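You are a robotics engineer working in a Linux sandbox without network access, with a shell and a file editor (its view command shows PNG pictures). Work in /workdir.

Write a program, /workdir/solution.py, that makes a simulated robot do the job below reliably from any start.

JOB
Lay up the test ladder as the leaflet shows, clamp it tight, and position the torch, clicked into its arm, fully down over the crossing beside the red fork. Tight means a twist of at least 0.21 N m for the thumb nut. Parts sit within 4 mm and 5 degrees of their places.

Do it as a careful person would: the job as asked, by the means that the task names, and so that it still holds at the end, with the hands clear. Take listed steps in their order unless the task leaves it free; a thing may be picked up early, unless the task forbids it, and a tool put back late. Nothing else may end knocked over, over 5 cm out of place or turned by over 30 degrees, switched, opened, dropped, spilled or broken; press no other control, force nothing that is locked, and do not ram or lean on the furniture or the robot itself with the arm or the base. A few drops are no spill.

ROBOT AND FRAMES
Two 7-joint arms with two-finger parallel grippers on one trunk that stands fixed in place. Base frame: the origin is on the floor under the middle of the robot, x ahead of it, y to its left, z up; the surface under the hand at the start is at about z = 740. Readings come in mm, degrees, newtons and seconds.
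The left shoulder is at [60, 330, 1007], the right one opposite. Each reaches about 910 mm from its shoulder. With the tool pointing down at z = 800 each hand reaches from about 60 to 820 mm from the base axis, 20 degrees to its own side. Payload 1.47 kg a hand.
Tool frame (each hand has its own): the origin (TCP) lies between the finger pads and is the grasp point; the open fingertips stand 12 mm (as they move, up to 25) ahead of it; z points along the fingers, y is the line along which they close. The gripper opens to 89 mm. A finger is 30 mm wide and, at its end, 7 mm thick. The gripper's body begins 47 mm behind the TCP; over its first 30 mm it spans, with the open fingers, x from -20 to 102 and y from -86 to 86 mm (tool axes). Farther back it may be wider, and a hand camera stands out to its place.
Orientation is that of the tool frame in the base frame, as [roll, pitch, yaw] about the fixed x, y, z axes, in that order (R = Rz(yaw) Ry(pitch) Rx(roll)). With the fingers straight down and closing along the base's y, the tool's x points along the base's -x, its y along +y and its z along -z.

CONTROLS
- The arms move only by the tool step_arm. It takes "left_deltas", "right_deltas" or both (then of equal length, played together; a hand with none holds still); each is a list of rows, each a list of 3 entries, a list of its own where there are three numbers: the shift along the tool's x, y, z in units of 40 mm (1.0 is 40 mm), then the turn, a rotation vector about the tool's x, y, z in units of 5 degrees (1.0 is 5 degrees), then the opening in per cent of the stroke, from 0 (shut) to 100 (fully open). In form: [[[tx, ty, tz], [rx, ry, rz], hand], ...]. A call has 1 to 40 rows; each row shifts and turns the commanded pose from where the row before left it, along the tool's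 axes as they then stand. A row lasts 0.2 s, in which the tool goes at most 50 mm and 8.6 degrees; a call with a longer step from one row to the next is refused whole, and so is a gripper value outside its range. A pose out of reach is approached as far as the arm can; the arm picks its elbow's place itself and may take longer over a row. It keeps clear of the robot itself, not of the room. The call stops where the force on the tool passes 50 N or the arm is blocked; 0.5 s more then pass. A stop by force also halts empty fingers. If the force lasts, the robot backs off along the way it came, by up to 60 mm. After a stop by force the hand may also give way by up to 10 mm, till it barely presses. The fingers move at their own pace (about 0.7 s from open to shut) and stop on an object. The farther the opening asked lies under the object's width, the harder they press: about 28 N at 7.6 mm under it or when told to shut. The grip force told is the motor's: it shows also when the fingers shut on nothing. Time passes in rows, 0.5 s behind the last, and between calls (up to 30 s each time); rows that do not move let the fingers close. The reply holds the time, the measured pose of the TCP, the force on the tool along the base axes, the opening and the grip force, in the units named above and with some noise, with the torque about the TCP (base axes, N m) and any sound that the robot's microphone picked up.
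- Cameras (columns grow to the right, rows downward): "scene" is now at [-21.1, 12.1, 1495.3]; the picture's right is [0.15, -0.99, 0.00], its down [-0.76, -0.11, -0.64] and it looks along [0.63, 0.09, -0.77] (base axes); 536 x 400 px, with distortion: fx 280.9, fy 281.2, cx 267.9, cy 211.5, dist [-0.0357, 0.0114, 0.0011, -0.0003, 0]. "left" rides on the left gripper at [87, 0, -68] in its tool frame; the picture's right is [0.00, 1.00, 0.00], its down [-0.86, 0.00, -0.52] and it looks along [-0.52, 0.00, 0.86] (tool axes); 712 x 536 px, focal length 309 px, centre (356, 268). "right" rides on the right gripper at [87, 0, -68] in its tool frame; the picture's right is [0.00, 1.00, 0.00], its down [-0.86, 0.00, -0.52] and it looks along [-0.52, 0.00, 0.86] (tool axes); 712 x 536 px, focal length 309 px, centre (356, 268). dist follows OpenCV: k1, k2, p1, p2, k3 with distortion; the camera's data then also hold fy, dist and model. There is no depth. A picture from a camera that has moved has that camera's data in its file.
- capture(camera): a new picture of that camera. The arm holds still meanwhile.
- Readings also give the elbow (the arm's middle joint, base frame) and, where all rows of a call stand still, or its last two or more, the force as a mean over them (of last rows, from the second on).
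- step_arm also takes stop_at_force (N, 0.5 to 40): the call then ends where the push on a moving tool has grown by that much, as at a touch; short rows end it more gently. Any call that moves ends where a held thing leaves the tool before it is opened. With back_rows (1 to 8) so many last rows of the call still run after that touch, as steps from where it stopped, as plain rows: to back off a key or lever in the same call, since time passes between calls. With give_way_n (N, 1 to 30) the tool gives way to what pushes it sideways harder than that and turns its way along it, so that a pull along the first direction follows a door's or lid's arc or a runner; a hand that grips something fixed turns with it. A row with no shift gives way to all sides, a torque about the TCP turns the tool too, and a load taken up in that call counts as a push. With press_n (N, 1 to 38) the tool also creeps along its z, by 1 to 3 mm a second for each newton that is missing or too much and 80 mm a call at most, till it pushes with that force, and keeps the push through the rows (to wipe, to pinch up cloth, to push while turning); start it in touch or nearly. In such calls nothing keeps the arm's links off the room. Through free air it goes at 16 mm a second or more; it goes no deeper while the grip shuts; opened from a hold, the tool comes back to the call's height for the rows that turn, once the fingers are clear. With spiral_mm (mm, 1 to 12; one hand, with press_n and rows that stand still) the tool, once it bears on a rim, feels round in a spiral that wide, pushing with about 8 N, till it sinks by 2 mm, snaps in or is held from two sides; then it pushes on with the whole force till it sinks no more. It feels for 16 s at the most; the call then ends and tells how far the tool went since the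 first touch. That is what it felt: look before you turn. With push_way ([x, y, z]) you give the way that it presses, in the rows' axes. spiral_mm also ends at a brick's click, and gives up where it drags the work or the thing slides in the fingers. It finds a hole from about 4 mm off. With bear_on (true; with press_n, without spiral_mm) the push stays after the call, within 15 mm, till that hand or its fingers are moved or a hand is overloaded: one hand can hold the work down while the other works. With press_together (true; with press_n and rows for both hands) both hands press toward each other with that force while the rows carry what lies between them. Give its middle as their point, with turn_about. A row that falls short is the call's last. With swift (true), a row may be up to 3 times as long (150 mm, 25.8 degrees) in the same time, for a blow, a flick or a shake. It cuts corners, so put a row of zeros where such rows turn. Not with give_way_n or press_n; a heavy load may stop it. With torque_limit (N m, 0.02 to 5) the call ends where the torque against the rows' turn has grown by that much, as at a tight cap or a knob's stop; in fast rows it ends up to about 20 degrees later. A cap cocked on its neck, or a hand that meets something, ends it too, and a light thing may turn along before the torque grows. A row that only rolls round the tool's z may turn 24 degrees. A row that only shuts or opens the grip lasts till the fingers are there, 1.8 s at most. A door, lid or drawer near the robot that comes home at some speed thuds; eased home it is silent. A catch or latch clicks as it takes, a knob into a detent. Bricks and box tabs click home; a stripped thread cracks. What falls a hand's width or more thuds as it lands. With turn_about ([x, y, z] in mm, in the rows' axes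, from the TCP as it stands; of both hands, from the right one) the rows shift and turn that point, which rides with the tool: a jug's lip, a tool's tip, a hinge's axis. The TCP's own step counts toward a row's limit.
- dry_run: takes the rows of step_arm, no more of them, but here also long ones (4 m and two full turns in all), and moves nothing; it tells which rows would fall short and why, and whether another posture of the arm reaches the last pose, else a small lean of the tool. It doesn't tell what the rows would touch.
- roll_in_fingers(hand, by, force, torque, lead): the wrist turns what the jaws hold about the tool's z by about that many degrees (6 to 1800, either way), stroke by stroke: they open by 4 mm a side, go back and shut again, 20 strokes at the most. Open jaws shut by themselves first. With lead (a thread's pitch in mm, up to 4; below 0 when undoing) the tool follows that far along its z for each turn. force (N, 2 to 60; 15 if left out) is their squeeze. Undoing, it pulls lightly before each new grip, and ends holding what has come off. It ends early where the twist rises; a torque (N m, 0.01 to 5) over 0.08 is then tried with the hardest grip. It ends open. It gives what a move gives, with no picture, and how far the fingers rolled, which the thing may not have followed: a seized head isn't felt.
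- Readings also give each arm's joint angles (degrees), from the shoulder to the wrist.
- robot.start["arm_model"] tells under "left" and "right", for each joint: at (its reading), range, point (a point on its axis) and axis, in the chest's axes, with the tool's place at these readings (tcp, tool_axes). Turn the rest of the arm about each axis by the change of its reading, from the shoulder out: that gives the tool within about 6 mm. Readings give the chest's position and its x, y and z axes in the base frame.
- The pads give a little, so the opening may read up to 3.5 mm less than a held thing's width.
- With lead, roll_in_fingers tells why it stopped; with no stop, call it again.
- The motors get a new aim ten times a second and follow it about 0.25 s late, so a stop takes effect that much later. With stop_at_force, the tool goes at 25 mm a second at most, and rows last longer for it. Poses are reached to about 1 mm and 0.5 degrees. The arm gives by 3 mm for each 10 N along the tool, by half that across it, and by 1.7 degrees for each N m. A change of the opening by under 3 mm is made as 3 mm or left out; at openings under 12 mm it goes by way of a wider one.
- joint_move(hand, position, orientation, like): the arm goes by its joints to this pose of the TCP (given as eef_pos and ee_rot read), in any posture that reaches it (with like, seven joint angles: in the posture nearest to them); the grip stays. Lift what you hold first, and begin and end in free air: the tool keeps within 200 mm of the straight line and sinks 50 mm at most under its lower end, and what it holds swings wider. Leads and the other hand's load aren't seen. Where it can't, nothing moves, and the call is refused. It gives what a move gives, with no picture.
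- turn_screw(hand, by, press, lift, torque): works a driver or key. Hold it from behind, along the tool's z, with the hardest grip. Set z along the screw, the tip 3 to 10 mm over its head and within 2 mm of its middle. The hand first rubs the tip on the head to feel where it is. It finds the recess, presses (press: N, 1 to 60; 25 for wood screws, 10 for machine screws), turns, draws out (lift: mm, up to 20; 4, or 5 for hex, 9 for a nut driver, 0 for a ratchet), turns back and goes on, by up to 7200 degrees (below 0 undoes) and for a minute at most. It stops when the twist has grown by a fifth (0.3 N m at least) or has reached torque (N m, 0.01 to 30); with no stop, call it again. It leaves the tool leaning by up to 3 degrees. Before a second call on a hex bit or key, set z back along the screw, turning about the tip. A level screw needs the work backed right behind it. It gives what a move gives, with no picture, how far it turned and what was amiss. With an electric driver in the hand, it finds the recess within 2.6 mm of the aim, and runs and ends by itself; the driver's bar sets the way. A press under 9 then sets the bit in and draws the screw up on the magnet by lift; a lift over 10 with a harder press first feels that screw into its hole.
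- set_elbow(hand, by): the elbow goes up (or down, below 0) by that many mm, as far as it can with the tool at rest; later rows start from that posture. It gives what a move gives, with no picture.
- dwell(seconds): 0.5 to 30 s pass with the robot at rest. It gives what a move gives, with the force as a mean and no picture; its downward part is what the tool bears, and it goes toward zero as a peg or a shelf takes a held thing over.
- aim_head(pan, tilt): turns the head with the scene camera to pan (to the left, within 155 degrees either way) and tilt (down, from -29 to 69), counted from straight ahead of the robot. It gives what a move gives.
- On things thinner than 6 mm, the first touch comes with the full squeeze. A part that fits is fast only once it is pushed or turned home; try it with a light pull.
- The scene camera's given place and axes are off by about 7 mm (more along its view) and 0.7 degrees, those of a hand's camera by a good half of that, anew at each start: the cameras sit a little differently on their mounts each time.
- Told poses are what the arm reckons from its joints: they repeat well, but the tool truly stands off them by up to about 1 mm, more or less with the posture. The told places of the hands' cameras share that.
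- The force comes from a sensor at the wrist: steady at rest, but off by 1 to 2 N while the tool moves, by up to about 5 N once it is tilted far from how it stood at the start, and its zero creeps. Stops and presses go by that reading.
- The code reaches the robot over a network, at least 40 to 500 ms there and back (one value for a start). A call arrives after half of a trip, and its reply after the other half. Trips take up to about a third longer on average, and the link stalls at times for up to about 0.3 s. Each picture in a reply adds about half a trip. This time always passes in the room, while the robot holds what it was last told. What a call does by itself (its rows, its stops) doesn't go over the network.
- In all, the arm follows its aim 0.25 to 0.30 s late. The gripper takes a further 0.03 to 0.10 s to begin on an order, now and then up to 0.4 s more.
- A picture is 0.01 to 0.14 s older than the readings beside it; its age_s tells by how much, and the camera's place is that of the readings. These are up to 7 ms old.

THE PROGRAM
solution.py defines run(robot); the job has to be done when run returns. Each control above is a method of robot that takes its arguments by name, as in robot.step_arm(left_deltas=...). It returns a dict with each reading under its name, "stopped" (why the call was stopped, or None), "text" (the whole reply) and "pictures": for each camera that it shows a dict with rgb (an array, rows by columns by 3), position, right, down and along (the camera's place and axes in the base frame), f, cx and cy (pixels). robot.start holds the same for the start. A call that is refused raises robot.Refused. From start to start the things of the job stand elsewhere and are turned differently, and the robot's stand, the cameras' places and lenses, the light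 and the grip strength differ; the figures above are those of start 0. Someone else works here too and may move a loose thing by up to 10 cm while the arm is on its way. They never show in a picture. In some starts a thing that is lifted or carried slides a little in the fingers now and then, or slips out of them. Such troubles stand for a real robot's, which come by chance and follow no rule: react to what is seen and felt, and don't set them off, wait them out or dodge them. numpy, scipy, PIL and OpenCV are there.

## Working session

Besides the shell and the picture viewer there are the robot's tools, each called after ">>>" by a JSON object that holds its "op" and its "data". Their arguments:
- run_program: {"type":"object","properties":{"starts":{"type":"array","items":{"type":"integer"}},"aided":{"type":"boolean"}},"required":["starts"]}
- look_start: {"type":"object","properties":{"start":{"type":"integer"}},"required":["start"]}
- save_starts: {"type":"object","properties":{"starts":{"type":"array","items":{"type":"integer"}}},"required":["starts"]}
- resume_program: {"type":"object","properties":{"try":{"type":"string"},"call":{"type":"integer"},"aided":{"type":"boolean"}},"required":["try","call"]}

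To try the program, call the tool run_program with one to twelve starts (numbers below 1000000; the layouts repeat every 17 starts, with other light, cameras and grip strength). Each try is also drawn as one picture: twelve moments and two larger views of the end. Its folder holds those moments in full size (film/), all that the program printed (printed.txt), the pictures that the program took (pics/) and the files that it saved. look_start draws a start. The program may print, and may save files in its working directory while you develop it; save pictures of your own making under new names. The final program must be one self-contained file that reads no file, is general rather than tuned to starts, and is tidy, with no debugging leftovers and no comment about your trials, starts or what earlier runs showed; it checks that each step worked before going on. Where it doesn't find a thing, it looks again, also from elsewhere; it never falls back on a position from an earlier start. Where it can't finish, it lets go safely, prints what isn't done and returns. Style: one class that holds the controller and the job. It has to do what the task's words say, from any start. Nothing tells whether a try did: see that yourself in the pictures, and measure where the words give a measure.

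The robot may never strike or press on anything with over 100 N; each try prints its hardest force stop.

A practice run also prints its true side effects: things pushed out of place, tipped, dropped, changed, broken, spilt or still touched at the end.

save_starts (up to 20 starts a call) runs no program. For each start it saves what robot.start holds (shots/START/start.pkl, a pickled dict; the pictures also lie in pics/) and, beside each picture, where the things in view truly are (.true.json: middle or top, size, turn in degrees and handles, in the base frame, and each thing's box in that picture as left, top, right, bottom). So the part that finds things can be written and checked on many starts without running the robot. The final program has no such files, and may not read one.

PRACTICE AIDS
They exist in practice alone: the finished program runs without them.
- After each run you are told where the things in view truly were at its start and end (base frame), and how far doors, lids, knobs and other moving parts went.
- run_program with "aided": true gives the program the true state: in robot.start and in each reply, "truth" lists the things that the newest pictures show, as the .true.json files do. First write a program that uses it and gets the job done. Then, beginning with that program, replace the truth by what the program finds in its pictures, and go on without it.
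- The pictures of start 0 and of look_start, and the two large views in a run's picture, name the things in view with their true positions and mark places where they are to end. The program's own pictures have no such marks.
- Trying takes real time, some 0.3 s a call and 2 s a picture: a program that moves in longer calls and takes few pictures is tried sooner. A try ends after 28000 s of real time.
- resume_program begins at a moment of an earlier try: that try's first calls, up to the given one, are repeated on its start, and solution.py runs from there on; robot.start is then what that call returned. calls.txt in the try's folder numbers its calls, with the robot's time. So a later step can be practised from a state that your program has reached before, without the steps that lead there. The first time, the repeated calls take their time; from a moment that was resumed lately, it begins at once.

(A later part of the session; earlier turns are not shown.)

```bash
cd /workdir; cat src/c_move.py src/d_look.py
```

```text
# ---------------------------------------------------------------- the robot at work

class LadderJob:
    """The controller of both arms and the job that they do."""

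    def __init__(self, robot):
        self.robot, self.readings = robot, robot.start
        chest = np.array(robot.start["chest position"])
        self.shoulders = {hand: chest + robot.start["arm_model"][hand]["point"][0] for hand in HANDS}
        self.aims = {hand: self.told_pose(hand) for hand in HANDS}
        self.gaps = {hand: STROKE for hand in HANDS}
        self.jig = {hand: np.eye(4) for hand in HANDS}
        self.mounts = {hand: np.eye(4) for hand in HANDS}
        self.balances = {hand: np.zeros(3) for hand in HANDS}
        self.hands, self.parked, self.parts = list(HANDS), set(), []
        self.fixtures, self.stand = fixture_solids(), stand_solids(0, 0)
        self.setting, self.sunk, self.clicked = np.zeros(2), 0.0, False
        self.clues, self.tight, self.inspected = [], [], None
        self.leaflet = leaflet_solids(shift(205, 60, BENCH), 330)
        self.skins, self.failures, self.load = {}, [], None

    # ------------------------------------------------------------ moving

    def call(self, control, **arguments):
        self.readings = getattr(self.robot, control)(**arguments)
        return self.readings["stopped"]

    def told_pose(self, hand):
        """The tool's pose in the base frame."""
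        pose = shift(*self.readings[hand + "_eef_pos"])
        pose[:3, :3] = Rotation.from_euler("xyz", self.readings[hand + "_ee_rot"], degrees=True).as_matrix()
        return pose

    def pose(self, hand):
        return np.linalg.inv(self.jig[hand]) @ self.told_pose(hand)

    def aim(self, hand):
        return np.linalg.inv(self.jig[hand]) @ self.aims[hand]

    def gap(self, hand):
        return self.readings[hand + "_finger_gap"]

    def shoulder(self, hand):
        return apply(np.linalg.inv(self.jig[hand]), self.shoulders[hand])

    def wrist_angle(self, hand):
        """The last joint's angle, counted about the way back along the tool."""
        model = self.robot.start["arm_model"][hand]
        return -self.readings[hand + "_joint angles"][6] * np.sign(np.dot(model["axis"][6], model["tool_axes"][2]))

    def posture(self, hand, poses):
        """How an arm with its elbow up would stand at these poses, and how near it is to its limits."""
        shoulder = self.shoulder(hand)
        across, along = poses[..., :3, 0], poses[..., :3, 2]
        forearm = behind = poses[..., :3, 3] - 247 * along - shoulder
        for _ in range(4):
            out = unit(forearm - dot(forearm, along)[..., None] * along)
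            wrist = behind - 76 * out
            span = np.linalg.norm(wrist, axis=-1, keepdims=True)
            line = wrist / span
            up = unit(Z - line * line[..., 2:])
            bend = np.arccos(np.clip((span ** 2 + 351.2 ** 2 - 297.7 ** 2) / (702.4 * span), -1, 1)) + np.radians(12.75)
            forearm = np.cos(bend) * line - np.sin(bend) * up
        span, elbow = span[..., 0], wrist - 351.2 * forearm
        back, free = -dot(elbow[..., :2], unit(wrist[..., :2])), FENCE - shoulder[1]
        roll = np.degrees(np.arctan2(dot(np.cross(across, out), along), dot(out, across)))
        twist, pitch = angle_between(np.cross(forearm, along), np.cross(up, line)), angle_between(forearm, along)
        strain = np.max([ramp(span, 600, 646), ramp(span, 290, 220), ramp(abs(roll), 120, 166),
                         ramp(twist, 60, 110), ramp(pitch, 30, 12), ramp(pitch, 130, 160),
                         ramp(back, free - 160, free - 90)], 0)
        return Record(strain=strain, roll=roll, wrist=wrist + shoulder, forearm=forearm)

    def leg(self, hand, start, end, roll, step=38.0):
        """Poses from start to end that keep the last joint, now at `roll`, within its range; and its last angle."""
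        lean = swing(start[:3, 2], end[:3, 2])
        spin = turn_vector(np.linalg.inv(lean @ start) @ end)[2]
        wanted = float(self.posture(hand, end).roll)
        if abs(wanted - roll + spin) > 200:
            spin -= 360 * np.sign(wanted - roll + spin)
        lean, shoulder = turn_vector(lean), self.shoulder(hand)[:2]
        track = np.linspace(start[:3, 3], end[:3, 3], 40)
        if np.linalg.norm(end[:2, 3] - start[:2, 3]) > 150:
            radii = np.linspace(*(np.linalg.norm(pose[:2, 3] - shoulder) for pose in (start, end)), 40)
            track[:, :2] = shoulder + unit(track[:, :2] - shoulder) * radii[:, None]
        marks = np.concatenate([[0], np.cumsum(np.linalg.norm(np.diff(track, axis=0), axis=1) + 1e-9)])
        count = int(np.ceil(max(marks[-1] / step, np.hypot(np.linalg.norm(lean), spin) / 6.6, 1)))
        shares = np.arange(1, count + 1)[:, None] / count
        shares = (shares + shares ** 2 * (3 - 2 * shares)) / 2
        poses = np.tile(np.eye(4), (count, 1, 1))
        poses[:, :3, :3] = (Rotation.from_rotvec(shares * lean, degrees=True).as_matrix() @ start[:3, :3]
                            @ Rotation.from_rotvec(shares * spin * Z, degrees=True).as_matrix())
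        poses[:, :3, 3] = np.column_stack([np.interp(shares[:, 0] * marks[-1], marks, line) for line in track.T])
        return poses, wanted

    def path(self, hand, start, stops, step=38.0):
        roll, poses = float(self.posture(hand, start).roll), []
        if np.allclose(start, self.aim(hand), atol=0.01):
            roll += 360 * round((self.wrist_angle(hand) - roll) / 360)
        for stop in stops:
            leg, roll = self.leg(hand, start, stop, roll, step)
            poses, start = poses + list(leg), stop
        return np.array(poses)

    def rows(self, hand, poses):
        steps = np.linalg.inv([self.aim(hand), *poses[:-1]]) @ poses
        opening = float(np.clip(100 * self.gaps[hand] / STROKE, 0, 100))
        return [[(step[:3, 3] / 40).tolist(), (spin / 5).tolist(), opening] for step, spin in zip(steps, turn_vector(steps))]

    def play(self, hand, poses, **options):
        """Run the tool through these poses; tells why it stopped, if it did."""
        self.parked.discard(hand)
        rows, stopped = self.rows(hand, poses), None
        while rows and not stopped:
            stopped, rows = self.call("step_arm", **{hand + "_deltas": rows[:40]}, **options), rows[40:]
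        self.aims[hand] = self.jig[hand] @ poses[-1]
        miss = np.linalg.inv(poses[-1]) @ self.pose(hand)
        if stopped or "press_n" in options or np.linalg.norm(miss[:3, 3]) > 1.6 or np.linalg.norm(turn_vector(miss)) > 1.0:
            self.aims[hand] = self.told_pose(hand)
        return stopped

    def move(self, hand, *stops, step=38.0):
        """Go through free air."""
        stopped = self.play(hand, np.array([*self.path(hand, self.aim(hand), stops, step), stops[-1]]))
        if stopped:
            raise RuntimeError(f"the {hand} hand was stopped: {stopped}")
        miss = np.linalg.inv(stops[-1]) @ self.pose(hand)
        if np.linalg.norm(miss[:3, 3]) > 8 or np.linalg.norm(turn_vector(miss)) > 4:
            raise RuntimeError(f"the {hand} hand fell short of its goal")

    def raise_elbow(self, hand):
        """Undo the twist that the shoulder gathers from move to move."""
        if abs(self.readings[hand + "_joint angles"][2]) > 30:
            self.call("set_elbow", hand=hand, by=150)
            self.aims[hand] = self.told_pose(hand)

    def feel(self, hand, goal, force=4.5):
        """Go slowly toward the goal till something is touched; tells how far short of it the tool stands."""
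        short = np.inf
        for step in (4.0, 2.0, 2.0):
            stopped = self.play(hand, self.path(hand, self.aim(hand), [goal], step), stop_at_force=force)
            if stopped and "as much as was asked" not in stopped:
                raise RuntimeError(f"the {hand} hand was stopped: {stopped}")
            before, short = short, float(np.linalg.norm(self.pose(hand)[:3, 3] - goal[:3, 3]))
            if not stopped or short < 2.5 or short > before - 3:
                break
        return short

    def press(self, hand, force, **options):
        """Push straight down; tells how that ended."""
        way = (-Z @ self.aim(hand)[:3, :3]).tolist()
        stopped = self.play(hand, np.array([self.aim(hand)] * 4), press_n=force, push_way=way, **options)
        return stopped or ""

    def set_gap(self, hand, gap):
        self.gaps[hand] = gap
        self.play(hand, np.array([self.aim(hand)] * 2))

    # ------------------------------------------------------------ keeping clear

    def loose_solids(self, *left_out):
        return [solid for part in self.parts if not any(part is other for other in left_out)
                for solid in placed(part.pose, part.kind.solids)]

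    def world(self, *left_out):
        """All known solids but those of the parts left out."""
        return bundle(self.fixtures + self.stand + self.leaflet + self.loose_solids(*left_out))

    def hand_points(self, gap):
        gap = round(gap)
        if gap not in self.skins:
            self.skins[gap] = np.concatenate(
                [skin(finger_solids(gap), 4), skin(linkage_solids(gap), 8), skin(HAND_BODY, 14)])
        return self.skins[gap]

    def hand_corners(self, gap):
        return np.concatenate([solid.corners for solid in finger_solids(gap) + linkage_solids(gap) + HAND_BODY])

    def rooms(self, hand, poses, points, world, enough=15.0):
        """Pose by pose, the clearance of these points of the tool and of the wrist."""
        arm = self.posture(hand, poses)
        for pose, wrist, forearm in zip(poses, arm.wrist, arm.forearm):
            balls = np.array([apply(pose, -220 * Z), apply(pose, -255 * Z), wrist, wrist - 70 * forearm, wrist - 140 * forearm])
            yield min(clearance(apply(pose, points), world, enough), clearance(balls, world, 55 + enough) - 55)

    def clear(self, hand, poses, points, world, needed):
        rooms = self.rooms(hand, poses, points, world, max(np.max(needed) + 1, 3))
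        return all(room >= need for room, need in zip(rooms, np.broadcast_to(needed, len(poses))))

    def route(self, hand, start, end, gap, world, load=None):
        """The stops of a low, clear way between two poses, or None. A load stays over the bench."""
        shoulder, points, margin = self.shoulder(hand), self.hand_points(gap), 12.0
        if load:
            points, margin = np.concatenate([points, apply(load.held, load.kind.points)]), 14 + 0.07 * load.kind.half
        at_start, at_end = self.rooms(hand, np.array([start, end]), points, world, margin)
        allowed = max(0.999, self.posture(hand, start).strain + 0.01)
        detours = product((0, 30, 60, 100, 140, 190, 250), (0, 60, 130, 200), (0, 70), (0, 70))
        detours = sorted(detours, key=lambda detour: np.dot(detour, (1, 0.4, 1.5, 1.5)))
        for detour in [detour for detour in detours if detour[0]] if load else [None, *detours]:
            stops = [end]
            if detour:
                rise, pull, *backs = detour
                first, last = (pose @ shift(0, 0, -back) for pose, back in zip((start, end), backs))
                high = [first.copy(), last.copy()]
                for stop in high:
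                    nearest = min(stop[0, 3], -140) if load else -np.inf
                    stop[:2, 3] += pull * unit(shoulder[:2] - stop[:2, 3])
                    stop[0, 3], stop[2, 3] = max(stop[0, 3], nearest), max(first[2, 3], last[2, 3]) + rise
                stops = [start, first, *high, last, end]
                stops = [stop for before, stop in zip(stops, stops[1:]) if not np.allclose(before, stop)] or [end]
            poses = self.path(hand, start, stops, 18.0)
            growth = (2.0 if load else 1.2) * np.arange(len(poses)) - 2
            needed = np.minimum(np.minimum(at_start + growth, at_end + growth[::-1]), margin)
            if self.posture(hand, poses).strain.max() <= allowed and self.clear(hand, poses, points, world, needed):
                return stops
        return None

    def in_reach(self, hand, stops):
        poses = self.path(hand, self.aim(hand), stops)
        poses = poses[np.unique(np.linspace(0, len(poses) - 1, 40).round().astype(int))]
        return "every row is in reach" in self.robot.dry_run(**{hand + "_deltas": self.rows(hand, poses)})

    def way_to(self, hand, goal):
        """A clear way for the hand and what it holds that the arm can follow, or None."""
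        stops = self.route(hand, self.aim(hand), goal, max(self.gap(hand), self.gaps[hand]), self.world(), self.load)
        return stops if stops and self.in_reach(hand, stops) else None

    def travel(self, hand, goal, onward):
        """Go to the goal, from where the tool is to go on to the pose `onward`."""
        self.park(other_hand(hand))
        stops = self.way_to(hand, goal)
        if stops is None:
            self.failures.append((hand, onward))
            raise RuntimeError(f"the {hand} hand has no clear way")
        self.move(hand, *stops)
        self.raise_elbow(hand)

    def park(self, hand):
        """Take an idle hand up and aside, out of the other's way."""
        if hand in self.parked:
            return
        side, shoulder = (1 if hand == "left" else -1), self.shoulder(hand)
        heading = side * max(12.0, np.degrees(np.arctan2(620 - side * shoulder[1], -shoulder[0])))
        goal = shift(*shoulder[:2], 1060) @ turn(Z, heading) @ shift(410, 0, 0) @ turn(Z, 100 * side) @ turn(Y, 180)
        self.gaps[hand] = STROKE if self.gaps[hand] == 0 else self.gaps[hand]
        stops = self.route(hand, self.aim(hand), goal, self.gaps[hand], self.world())
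        self.move(hand, *(stops or [shift(0, 0, 80) @ self.aim(hand), goal]))
        self.raise_elbow(hand)
        self.parked.add(hand)

    # ------------------------------------------------------------ looking

    def look(self, hand):
        view = make_view(self.robot.capture(camera=hand)["pictures"][hand])
        view.hand, view.gap, view.tool = hand, self.gap(hand), self.told_pose(hand)
        return self.prepare(view)

    def prepare(self, view):
        """Give a view its calibrated pose, what the fixtures would look like in it, and its colour balance."""
        to_jig = np.linalg.inv(self.jig[view.hand])
        view.pose = to_jig @ view.told @ self.mounts[view.hand]
        hand = placed(to_jig @ view.tool, finger_solids(view.gap) + linkage_solids(view.gap) + HAND_BODY[:1])
        depth, tint = render(view, self.fixtures + self.stand + self.leaflet + hand)
        view.depth, view.tint = view.bare = cv2.erode(depth, np.ones((3, 3))), tint
        view.maps = {}
        balance = colour_balance(view)
        view.balance = self.balances[view.hand] = self.balances[view.hand] if balance is None else balance
        return view

    def viewpoints(self, hand, target, distance, direction=-Z, insist=1.0, apart_from=(), showing=(), roll=None):
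        """Tool poses from which the hand's camera sees the target, the handiest first.

        The camera should look along `direction`, from another side than the places in `apart_from`, and have the
        points in `showing` in its picture, clear of the fingers.
        """
        here = self.aim(hand)
        turns = np.array([here[:3, :3], *LOOKING_TURNS])[:, None]
        rays = np.array([unit(np.array([-np.tan(back), np.tan(side), 1]))
                         for back, side in product(np.radians([4, 18, 32]), np.radians([0, -22, 22]))])
        sights = np.einsum("tsij,sj->tsi", turns, rays)
        poses = np.tile(np.eye(4), (*sights.shape[:2], 1, 1))
        poses[..., :3, :3], poses[..., :3, 3] = turns, target - distance * sights - turns @ CAMERA
        poses, sights = poses.reshape(-1, 4, 4), sights.reshape(-1, 3)
        arm = self.posture(hand, poses)
        costs = (insist * angle_between(sights, direction) + 0.25 * angle_between(poses[:, :3, 2], -Z) + 30 * arm.strain
                 + 0.04 * np.linalg.norm(poses[:, :3, 3] - here[:3, 3], axis=1)
                 + np.tile(np.abs(rays[:, 1]), len(turns)) * 12)
        if roll is None:
            costs += 0.1 * abs(arm.roll - self.wrist_angle(hand)) + 0.15 * angle_between(poses[:, :3, 2], here[:3, 2])
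        else:
            costs += 0.6 * abs(arm.roll - roll)
        for camera in apart_from:
            costs += 3 * np.maximum(0, 30 - angle_between(sights, target - camera))
        for point in showing:
            seen = (np.einsum("pi,pij->pj", point - poses[:, :3, 3], poses[:, :3, :3]) - CAMERA) @ CAMERA_AXES.T
            right, down = np.abs(seen[:, 0]) / np.abs(seen[:, 2]), seen[:, 1] / np.abs(seen[:, 2])
            costs += 35 * ((right > 1.02) | (down < -0.75) | (down > 0.03 + 0.6 * np.maximum(0, right - 0.35)))
        world, points = self.world(), self.hand_points(max(self.gap(hand), self.gaps[hand]))
        walls = bundle(self.fixtures + self.stand + self.leaflet)
        for k in np.argsort(costs):
            if arm.strain[k] < 0.9 and poses[k, 2, 3] > 840 and self.clear(hand, poses[k:k + 1], points, world, 14) \
                    and clearance(target - np.outer(np.arange(25, distance, 6), sights[k]), walls, 5) > 2:
                yield poses[k]

    def look_at(self, hand, target, distance, **wishes):
        """Take a picture of the target; None if this hand cannot."""
        self.park(other_hand(hand))
        for pose in islice(self.viewpoints(hand, np.asarray(target, float), distance, **wishes), 6):
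            stops = self.way_to(hand, pose)
            if stops:
                self.move(hand, *stops)
                self.raise_elbow(hand)
                return self.look(hand)
        return None

    def nearest_hands(self, point):
        return sorted(self.hands, key=lambda hand: np.linalg.norm(point - self.shoulder(hand)))

    # ------------------------------------------------------------ the jig and the cameras

    def calibrate(self, hand, views, reaches):
        """Fit the jig's pose and the camera's mount to the plate, the rail and the holes; tells how well they fit."""
        landmarks = [([PLATE_SOLID], "plate", 9, 0.5), ([RAIL_SOLID], "rail", 9, 0.5)]
        landmarks += [(placed(hole, [rod(5.5, (-0.1, 0))]), "hole", 3, 1.0) for hole in HOLES]
        jig = self.jig[hand]
        centre = shift(0, 0, PLATE)
        spread = np.array([30, 30, 2, 0.15, 0.15, 5, 4, 4, 4, 0.4, 0.4, 0.4])

        def settle(values):
            self.jig[hand] = jig @ centre @ shift(*values[:3]) @ turn(values[3:6]) @ np.linalg.inv(centre)
            self.mounts[hand] = shift(*values[6:9]) @ turn(values[9:])
            for view in views:
                view.pose = np.linalg.inv(self.jig[hand]) @ view.told @ self.mounts[hand]

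        def misfits(values):
            settle(values)
            return np.concatenate([weight * edges.strength * dot(project(view, edges.points)[0] - edges.pixels, edges.normals)
                                   for view, edges, weight in found] + [2 * values / spread])

        values = np.concatenate([np.zeros(6), self.mounts[hand][:3, 3], turn_vector(self.mounts[hand])])
        for reach in reaches:
            found = [(view, find_edges(view, solids, colour, reach, spacing), weight)
                     for view in map(self.prepare, views) for solids, colour, spacing, weight in landmarks]
            values = least_squares(misfits, values, loss="soft_l1", f_scale=reach / 6, x_scale=spread, max_nfev=12).x
            settle(values)
        for view in views:
            self.prepare(view)
        return support([edges for _, edges, _ in found])

    def find_jig(self):
        pictures = self.robot.start["pictures"]
        for attempt in range(len(SEARCH_PLACES) + 1):
            views = {name: make_view(picture) for name, picture in pictures.items()}
            for score, pose in sorted((match_jig(view) for view in views.values()), key=lambda match: -match[0]):
                for hand in sorted(HANDS, key=lambda hand: np.linalg.norm(views[hand].told[:2, 3] - pose[:2, 3])):
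                    view = views[hand]
                    view.hand, view.gap, view.tool = hand, self.gap(hand), self.told_pose(hand)
                    self.jig[hand], self.mounts[hand] = pose, np.eye(4)
                    if score > 0.35 and self.calibrate(hand, [view], (14, 9, 5, 3)) > 0.55:
                        self.jig[other_hand(hand)], self.mounts[other_hand(hand)] = self.jig[hand], np.eye(4)
                        return
            if attempt < len(SEARCH_PLACES):
                pictures = self.look_around(*SEARCH_PLACES[attempt])
        raise RuntimeError("the jig was not found")

    def look_around(self, left, right, pan):
        """Pictures of all cameras, with the hands held high at these places across the robot."""
        for hand, across in zip(HANDS, (left, right)):
            self.jig[hand] = np.eye(4)
            self.move(hand, shift(380, across, 1100) @ turn(Z, 60 if hand == "left" else -60) @ turn(Y, 180))
        self.call("aim_head", pan=pan, tilt=52)
        return {name: self.robot.capture(camera=name)["pictures"][name] for name in ("scene", *HANDS)}

    def calibrate_hands(self):
        """Let each hand that reaches the jig look at it from all round; returns the pictures."""
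        centre, views = np.array([-29.0, 0.0, PLATE]), []
        self.hands = [hand for hand in self.nearest_hands(centre)
                      if np.linalg.norm((centre - self.shoulder(hand))[:2]) < 800]
        for hand in self.hands[::-1]:
            side, own = np.sign(self.wrist_angle(hand)), []
            for roll, lean in ((130, 20), (65, 0), (0, 20), (-65, 0), (-130, 20)):
                direction = turn(Z, 1.4 * roll)[:3, :3] @ turn(Y, lean)[:3, :3] @ -Z
                view = self.look_at(hand, centre, 235, direction=direction, insist=0.3, roll=side * roll,
                                    apart_from=[view.pose[:3, 3] for view in own[-1:]])
                own += [view] if view else []
            if len(own) < 3 or self.calibrate(hand, own, (14, 8, 4, 3)) < 0.6:
                self.hands.remove(hand)
            else:
                views += own
        if not self.hands:
            raise RuntimeError("no hand could measure the jig")
        return views
```

```bash
cd /workdir; cat src/e_survey.py src/f_find.py src/f_track.py src/g_plan.py
```

```text
    def survey(self, places, earlier=()):
        """Look at each place from two sides other than those of the earlier views; returns all the views."""
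        views = list(earlier)
        for place in sorted(np.array(places, float), key=lambda place: self.hands.index(self.nearest_hands(place)[0])):
            cameras, count = [view.pose[:3, 3] for view in best_views(earlier, place, 2)], len(views)
            for hand in np.repeat(self.nearest_hands(place), 2).tolist():
                view = len(views) < count + 2 and self.look_at(hand, place, 230, insist=0.6, apart_from=cameras)
                if view:
                    views.append(view)
                    cameras.append(view.pose[:3, 3])
        return views

    def look_across(self, hand, part, tool):
        """A near picture of a part along the line on which the tool closes, to go with the one from the tool."""
        centre, across = part.pose[:3, 3], unit(tool[:3, 1] * (1, 1, 0))
        across *= np.copysign(0.7, dot(across, centre - self.shoulder(hand)))
        return self.look_at(hand, centre, 150 + part.kind.half / 2, direction=across - Z, insist=0.8,
                            apart_from=[apply(tool, CAMERA - HOVER * Z)],
                            showing=apply(part.pose, spine(part.kind, (-part.kind.half, part.kind.half))))

    # ------------------------------------------------------------ finding the parts

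    def find_leaflet(self, views):
        guess, self.leaflet = self.leaflet, []
        near = best_views([self.prepare(view) for view in views], np.array([240, 230, 750]), 2)
        near += best_views(views, np.array([240, -70, 750]), 2)
        pose, score = max((fit(near, LEAFLET, shift(x, y, BENCH), (25, 25, 12, 6, 3), (80, 80, 0.5, 0.1, 0.1, 15))
                           for x, y in product((225, 255, 285), (50, 90, 130))), key=lambda found: found[1])
        self.leaflet = placed(pose, LEAFLET.solids) if score > 0.25 else guess
        for view in views:
            self.prepare(view)

    def cover(self, views, *left_out):
        """Note in the views what the known parts hide, but for those left out."""
        for view in views:
            view.depth, view.tint = view.bare
            hide_behind(view, self.loose_solids(*left_out))
        return views

    def measure(self, views, guesses, *left_out):
        """The part that fits the views best, starting from guesses of its kind and pose."""
        kind, pose = guesses[0]
        sights = apply(pose, spine(kind, kind.half * np.array([0.6, -0.6] if kind.half > 50 else [0])))
        chosen = zip_longest(*(best_views(views, point, 5 - len(sights)) for point in sights))
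        views = list({id(view): view for view in chain(*chosen) if view}.values())
        if not views:
            return Record(kind=kind, pose=pose, seat=None, score=0.0)
        ground, others = bundle(self.fixtures), bundle(self.fixtures + self.stand + self.loose_solids(*left_out))

        def tried(kind, pose, reaches, count=None, **wishes):
            pose, score = fit(views[:count], kind, pose, reaches, **wishes)
            sunk = -clearance(apply(pose, kind.body), ground, 2)
            afloat = clearance(apply(pose, kind.points), others, 15)
            score -= 0.25 * wrong_side_up(views[:count], pose) if kind is NUT else 0
            return Record(kind=kind, pose=pose, seat=None, score=score - 0.05 * max(0, sunk - 1.5) - 0.02 * max(0, afloat - 1.5))

        def refined(kind, pose):
            if kind.half < 50 or kind is TORCH:
                return tried(kind, pose, (4, 2.5, 1.5, 1.5))
            pose, filled = slide(views, kind, fit(views, kind, pose, (5, 3))[0])
            part = tried(kind, pose, (4, 3, 2, 1.5))
            part.score *= ramp(filled, 0.3, 0.8)
            return part

        rough = sorted((tried(kind, pose, (10, 7, 4), 4) for kind, pose in guesses), key=lambda part: -part.score)
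        best = max((refined(part.kind, part.pose) for part in rough[:4]), key=lambda part: part.score)
        for pose, spread in tidy_poses(best.kind, best.pose):
            part = tried(best.kind, pose, (4, 2.5, 1.5, 1.5), spread=spread)
            part.score += 0.1
            best = max(best, part, key=lambda part: part.score)
        best.score *= 1.0 if len(views) > 1 else 0.8
        best.seat = seat_near(best.kind, best.pose, TOLERANCE)[0]
        return best

    def missing(self, kind):
        return sum(count for other, count in STOCK if other is kind) - sum(part.kind is kind for part in self.parts)

    def candidates(self, views, colour, lift):
        """Fits of the missing parts wherever the views show this colour this high over the ground."""
        kinds = [kind for kind, _ in STOCK if kind.colour == colour and self.missing(kind)]
        if not kinds:
            return []
        ground, wanted = ground_plan(lift), sum(map(self.missing, kinds))
        plan = colour_plan(views, colour, ground)
        if colour == "brass":
            guesses = [[(kind, shift(*ground[cell] - 8 * Z) @ pose) for kind in (PIN, NUT) for pose in kind.likely]
                       for cell in blob_peaks(plan, 2 * wanted + 2)]
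        else:
            guesses = [[(kinds[0], shift(*ground[cell]) @ turn(Z, heading + flip) @ LYING) for flip in (0, 180)[:1 + (colour == "red")]]
                       for cell, heading in footprint_peaks(plan, kinds[0], 2 * wanted + 2)]
        if colour == "red":
            guesses.append([(TORCH, IN_HOLDER)])
        return [self.measure(views, group) for group in guesses]

    def detect(self, views):
        """Add to the known parts those missing ones that these views show, the surest first."""
        self.cover(views)
        self.found = []
        for lift, needed in ((8, 0.65), (17, 0.6), (30, 0.6), (8, 0.5)):
            for colour in ("red", "blue", "rust", "dark", "silver", "brass"):
                for part in sorted(self.candidates(views, colour, lift), key=lambda part: -part.score):
                    self.found.append(part)
                    if part.score > needed and self.missing(part.kind) and all(overlap(part, other) < 0.4 for other in self.parts):
                        self.parts.append(part)
                        for view in views:
                            hide_behind(view, placed(part.pose, part.kind.solids))

    def forget(self, part):
        self.parts = [other for other in self.parts if other is not part]

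    def confirm(self, part, views):
        """Measure a part anew. If the views, above all the last, don't show it near its place, it counts as missing."""
        views = self.cover([view for view in views if view], part)
        if part.kind is SHORT_BAR and part.seat is not None and slide(views, part.kind, part.seat, 0)[1] > 0.6:
            return True  # Down in its seat, this bar has no outline but that of its shadow.
        found = self.measure(views, [(part.kind, part.pose)], part)
        edges = find_edges(views[-1], placed(found.pose, part.kind.shown), part.kind.colour, 5, 3, 4.0)
        if found.score < 0.5 or (len(edges.borne) > 15 and support([edges]) < 0.25):
            self.forget(part)
            self.clues.append(part.pose[:3, 3])
            return False
        part.pose, part.seat = found.pose, found.seat
        return True

    def complete(self):
        return not any(self.missing(kind) for kind, _ in STOCK)

    def search_near(self):
        """Look for missing parts where they were last known to be."""
        clues, self.clues, views = [(x, y, min(z, 790)) for x, y, z in self.clues], [], []
        for _ in range(2):
            if clues and not self.complete():
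                views = self.survey(clues, views)
                self.detect(views)

    def search_bench(self, kind):
        """Go over the bench, ever more closely, till all parts of this kind are found."""
        for places in (SURVEY_PLACES, *(FURTHER_PLACES[k:k + 6] for k in range(0, len(FURTHER_PLACES), 6))):
            self.detect(self.survey(places))
            if not self.missing(kind):
                return
        raise RuntimeError(f"a {kind.name} was not found")

    def inspect(self):
        """Check that all that was laid up still lies in its seat."""
        views = self.survey(LADDER_PLACES)
        for part in [part for part in self.parts if part.seat is not None]:
            self.confirm(part, best_views(views, part.pose[:3, 3], 6)[::-1] or views)

    # ------------------------------------------------------------ planning

    def stances(self, hand, kind, pose, drops=(0,)):
        """For each grip, the tool's poses on a part at this pose, and what they cost before clearances are counted."""
        points = apply(pose, kind.points)
        seated = kind is NUT or over_ladder(points) or clearance(points, bundle(self.fixtures + self.stand)) < -4
        lift = kind.lift if seated else 8.0
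        poses = np.concatenate([raised(drop, squared(kind, pose)) @ kind.symmetries for drop in drops])
        tools = poses[None] @ kind.grips[:, None]
        tilts = angle_between(tools[..., :3, 2], -Z)
        lowest = (tools[..., 2, :3] @ self.hand_corners(kind.gaps[-1]).T).min(-1) + tools[..., 2, 3]
        usable = (tilts < 68) & (lowest > BENCH - 0.6)
        arm = self.posture(hand, np.array([tools[usable], raised(lift, tools[usable]), tools[usable] @ shift(0, 0, -HOVER)]))
        strain = arm.strain.max(0)
        costs = np.full(tilts.shape, np.inf)
        costs[usable] = np.where(strain < 0.96, 30 * strain + 0.02 * abs(arm.roll[0] - self.wrist_angle(hand)), np.inf)
        costs += 0.2 * tilts + 0.6 * np.maximum(0, tilts - 45) + 1.5 * np.repeat(drops, len(kind.symmetries))
        for failed_hand, failed in self.failures:
            alike = np.einsum("...ij,ij", tools[..., :3, :3], failed[:3, :3]) > 2.9
            costs += 25 * (failed_hand == hand) * (alike & (np.linalg.norm(tools[..., :3, 3] - failed[:3, 3], axis=-1) < 15))
        return Record(hand=hand, kind=kind, tools=tools, costs=costs, lift=lift)

    def roomiest(self, stances, grip, world, placing):
        """The cheapest tool pose for this grip once clearances are counted, with the opening to use there; or None."""
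        hand, kind, costs, best = stances.hand, stances.kind, stances.costs[grip], None
        gaps = (kind.width + 10, kind.width + 4.2) if placing else kind.gaps
        for k in np.argsort(costs)[:28]:
            if costs[k] >= (best.cost - 1 if best else np.inf):
                break
            tool = stances.tools[grip, k]
            lifted = np.array([raised(height, tool) for height in np.linspace(1.5, stances.lift, 3)])
            backed = raised(1.5, tool @ np.array([shift(0, 0, -back) for back in (0, 12, 28, HOVER)]))
            if not self.clear(hand, lifted, self.hand_points(kind.width), world, 0.7):
                continue
            for gap, extra, needed in zip(gaps, (0, 5), (1.0, -1.6 if placing else 1.0)):
                if self.clear(hand, backed, self.hand_points(gap), world, needed):
                    ease = clearance(apply(raised(5, tool), self.hand_points(gap)), world, 5)
                    cost = costs[k] + extra + 3 * (5 - ease)
                    if not best or cost < best.cost:
                        best = Record(cost=cost, tool=tool, gap=gap, lift=stances.lift)
                    if ease > 3.5:
                        break
        return best

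    def plan(self, part, goal, final, hands=None):
        """The best hand and grip to bring a part to the goal in one go, or None."""
        kind, world, options, best = part.kind, self.world(part), [], None
        for hand in hands or self.hands:
            picks, puts = self.stances(hand, kind, part.pose), self.stances(hand, kind, goal, kind.drops if final else (0,))
            extra = kind.grip_costs + 8 * (hand in self.parked)
            bounds = extra + picks.costs.min(1) + puts.costs.min(1)
            options += [(bound, extra[k], k, picks, puts) for k, bound in enumerate(bounds) if bound < np.inf]
        for bound, extra, k, picks, puts in sorted(options, key=lambda option: option[0]):
            if best and bound > best.cost - 8:
                break
            pick = self.roomiest(picks, k, world, False)
            put = pick and self.roomiest(puts, k, world, True)
            if put and (not best or extra + pick.cost + put.cost < best.cost):
                best = Record(cost=extra + pick.cost + put.cost, part=part, goal=goal, final=final, hand=picks.hand,
                              held=np.linalg.inv(kind.grips[k]), pick=pick, put=put)
        return best

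    def can_take(self, part):
        world = self.world(part)
        return any(self.roomiest(picks, k, world, False) for picks in (self.stances(hand, part.kind, part.pose) for hand in self.hands)
                   for k in np.argsort(picks.costs.min(1)))

    def waiting_places(self, part):
        """Free places on the bench for a part, with their costs: open to above, in easy reach, away from the edge."""
        kind, world = part.kind, bundle(self.fixtures[1:] + self.stand + self.leaflet + self.loose_solids(part))
        grid = np.array(list(product(np.arange(-172, 300, 16), np.arange(-620, 621, 20), [BENCH])))
        tall = world.high[:, 2] > 830
        outside = np.maximum(np.maximum(world.low[tall] - grid[:, None], grid[:, None] - world.high[tall]), 0)[..., :2]
        costs = 0.4 * np.maximum(0, 130 - np.linalg.norm(outside, axis=2).min(1)) + 0.3 * np.maximum(0, -140 - grid[:, 0])
        costs += 0.02 * np.linalg.norm(grid - part.pose[:3, 3], axis=1)
        for hand in self.hands:
            reach = np.linalg.norm((grid - self.shoulder(hand))[:, :2], axis=1)
            costs += 0.1 * np.maximum(0, reach - 620) + 0.3 * np.maximum(0, 340 - reach)
        places = [(-40, IN_HOLDER)] * (kind is TORCH)
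        for rest in kind.rests:
            shape, found, steady = apply(rest, kind.points[::5]), [], kind is NUT and rest[2, 2] > 0.9
            extra = 0.05 * angle_between(rest[:3, 2], part.pose[:3, 2]) + 60 * (kind.rests[0][2, 2] - rest[2, 2] > 0.5)
            for k in np.argsort(costs):
                points = shape + grid[k]
                if points[:, 0].min() > BENCH_X[0] + (20 if steady else 40) and np.abs(points[:, 1]).max() < 640 \
                        and all(np.linalg.norm(grid[k] - place) > 90 for place in found) \
                        and not over_ladder(points) and clearance(points, world, 18) > 17:
                    found.append(grid[k])
                    places.append((costs[k] + extra, shift(*grid[k]) @ rest))
                    if len(found) == (6 if rest[2, 2] > 0.9 else 2):
                        break
        return sorted((place for place in places if misplacement(kind, part.pose, place[1]) > 15), key=lambda place: place[0])

    def plan_aside(self, part, goals=()):
        """A way to set a part down so that it can go on to one of the goals, if any are given; or None.

        A nut that is merely turned nearer to upright counts as well.
        """
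        if not self.can_take(part):
            return None
        origin, plans = part.pose, []
        for cost, place in self.waiting_places(part):
            if len(plans) == 2 or (plans and cost > plans[0].cost - 30):
                break
            plan = self.plan(part, place, False)
            if plan:
                part.pose = place
                onward = next(filter(None, (self.plan(part, goal, True) for goal in goals)), None)
                part.pose, righted = origin, part.kind is NUT and place[2, 2] > origin[2, 2] + 0.25
                plan.cost += cost + (onward.cost if onward else 40)
                plans += [plan] * bool(onward or righted or not goals)
        return min(plans, key=lambda plan: plan.cost, default=None)

    def free_seats(self, kind):
        """Where parts of this kind still have to be put, the places farthest to the robot's side first."""
        middle = np.mean([self.shoulder(hand)[1] for hand in self.hands])
        seats = [raised(THREAD_LENGTH * (kind is NUT), seat) for other, seats in LAYERS if other is kind
                 for seat in seats if not any(part.seat is seat for part in self.parts)]
        return sorted(seats, key=lambda seat: -abs(seat[1, 3] - middle))

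    def plan_seating(self, parts, seats):
        """A way to bring one of these parts straight to one of the seats, or None."""
        for seat in seats:
            plans = []
            for part in sorted(parts, key=lambda part: np.linalg.norm(part.pose[:3, 3] - seat[:3, 3])):
                others = self.loose_solids(part, *(other for other in self.parts if other.seat is not None))
                if not others or clearance(apply(seat, part.kind.points), bundle(others)) > 2:
                    plans += filter(None, [self.plan(part, seat, True)])
                if plans and plans[-1].cost < 45:
                    break
            if plans:
                return min(plans, key=lambda plan: plan.cost)
        return None

    def next_plan(self, kind):
        """The next move toward seating a part of this kind, or None. What lies in the ladder's way goes first."""
        done = [other.name for other, _ in LAYERS]
        done = done[:done.index(kind.name) + 1]
        astray = [part for part in self.parts if (part.seat is None or part.kind.name not in done)
                  and over_ladder(apply(part.pose, part.kind.points))]
        for part in sorted(astray, key=lambda part: -part.pose[2, 3]):
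            plan = (part.kind is kind and self.plan_seating([part], self.free_seats(kind))) or self.plan_aside(part)
            if plan:
                return plan
        loose = [part for part in self.parts if part.kind is kind and part.seat is None]
        seats = self.free_seats(kind)
        plan = self.plan_seating([part for part in loose if self.can_take(part)], seats)
        return plan or next(filter(None, (self.plan_aside(part, seats[:2]) for part in loose)), None)
```

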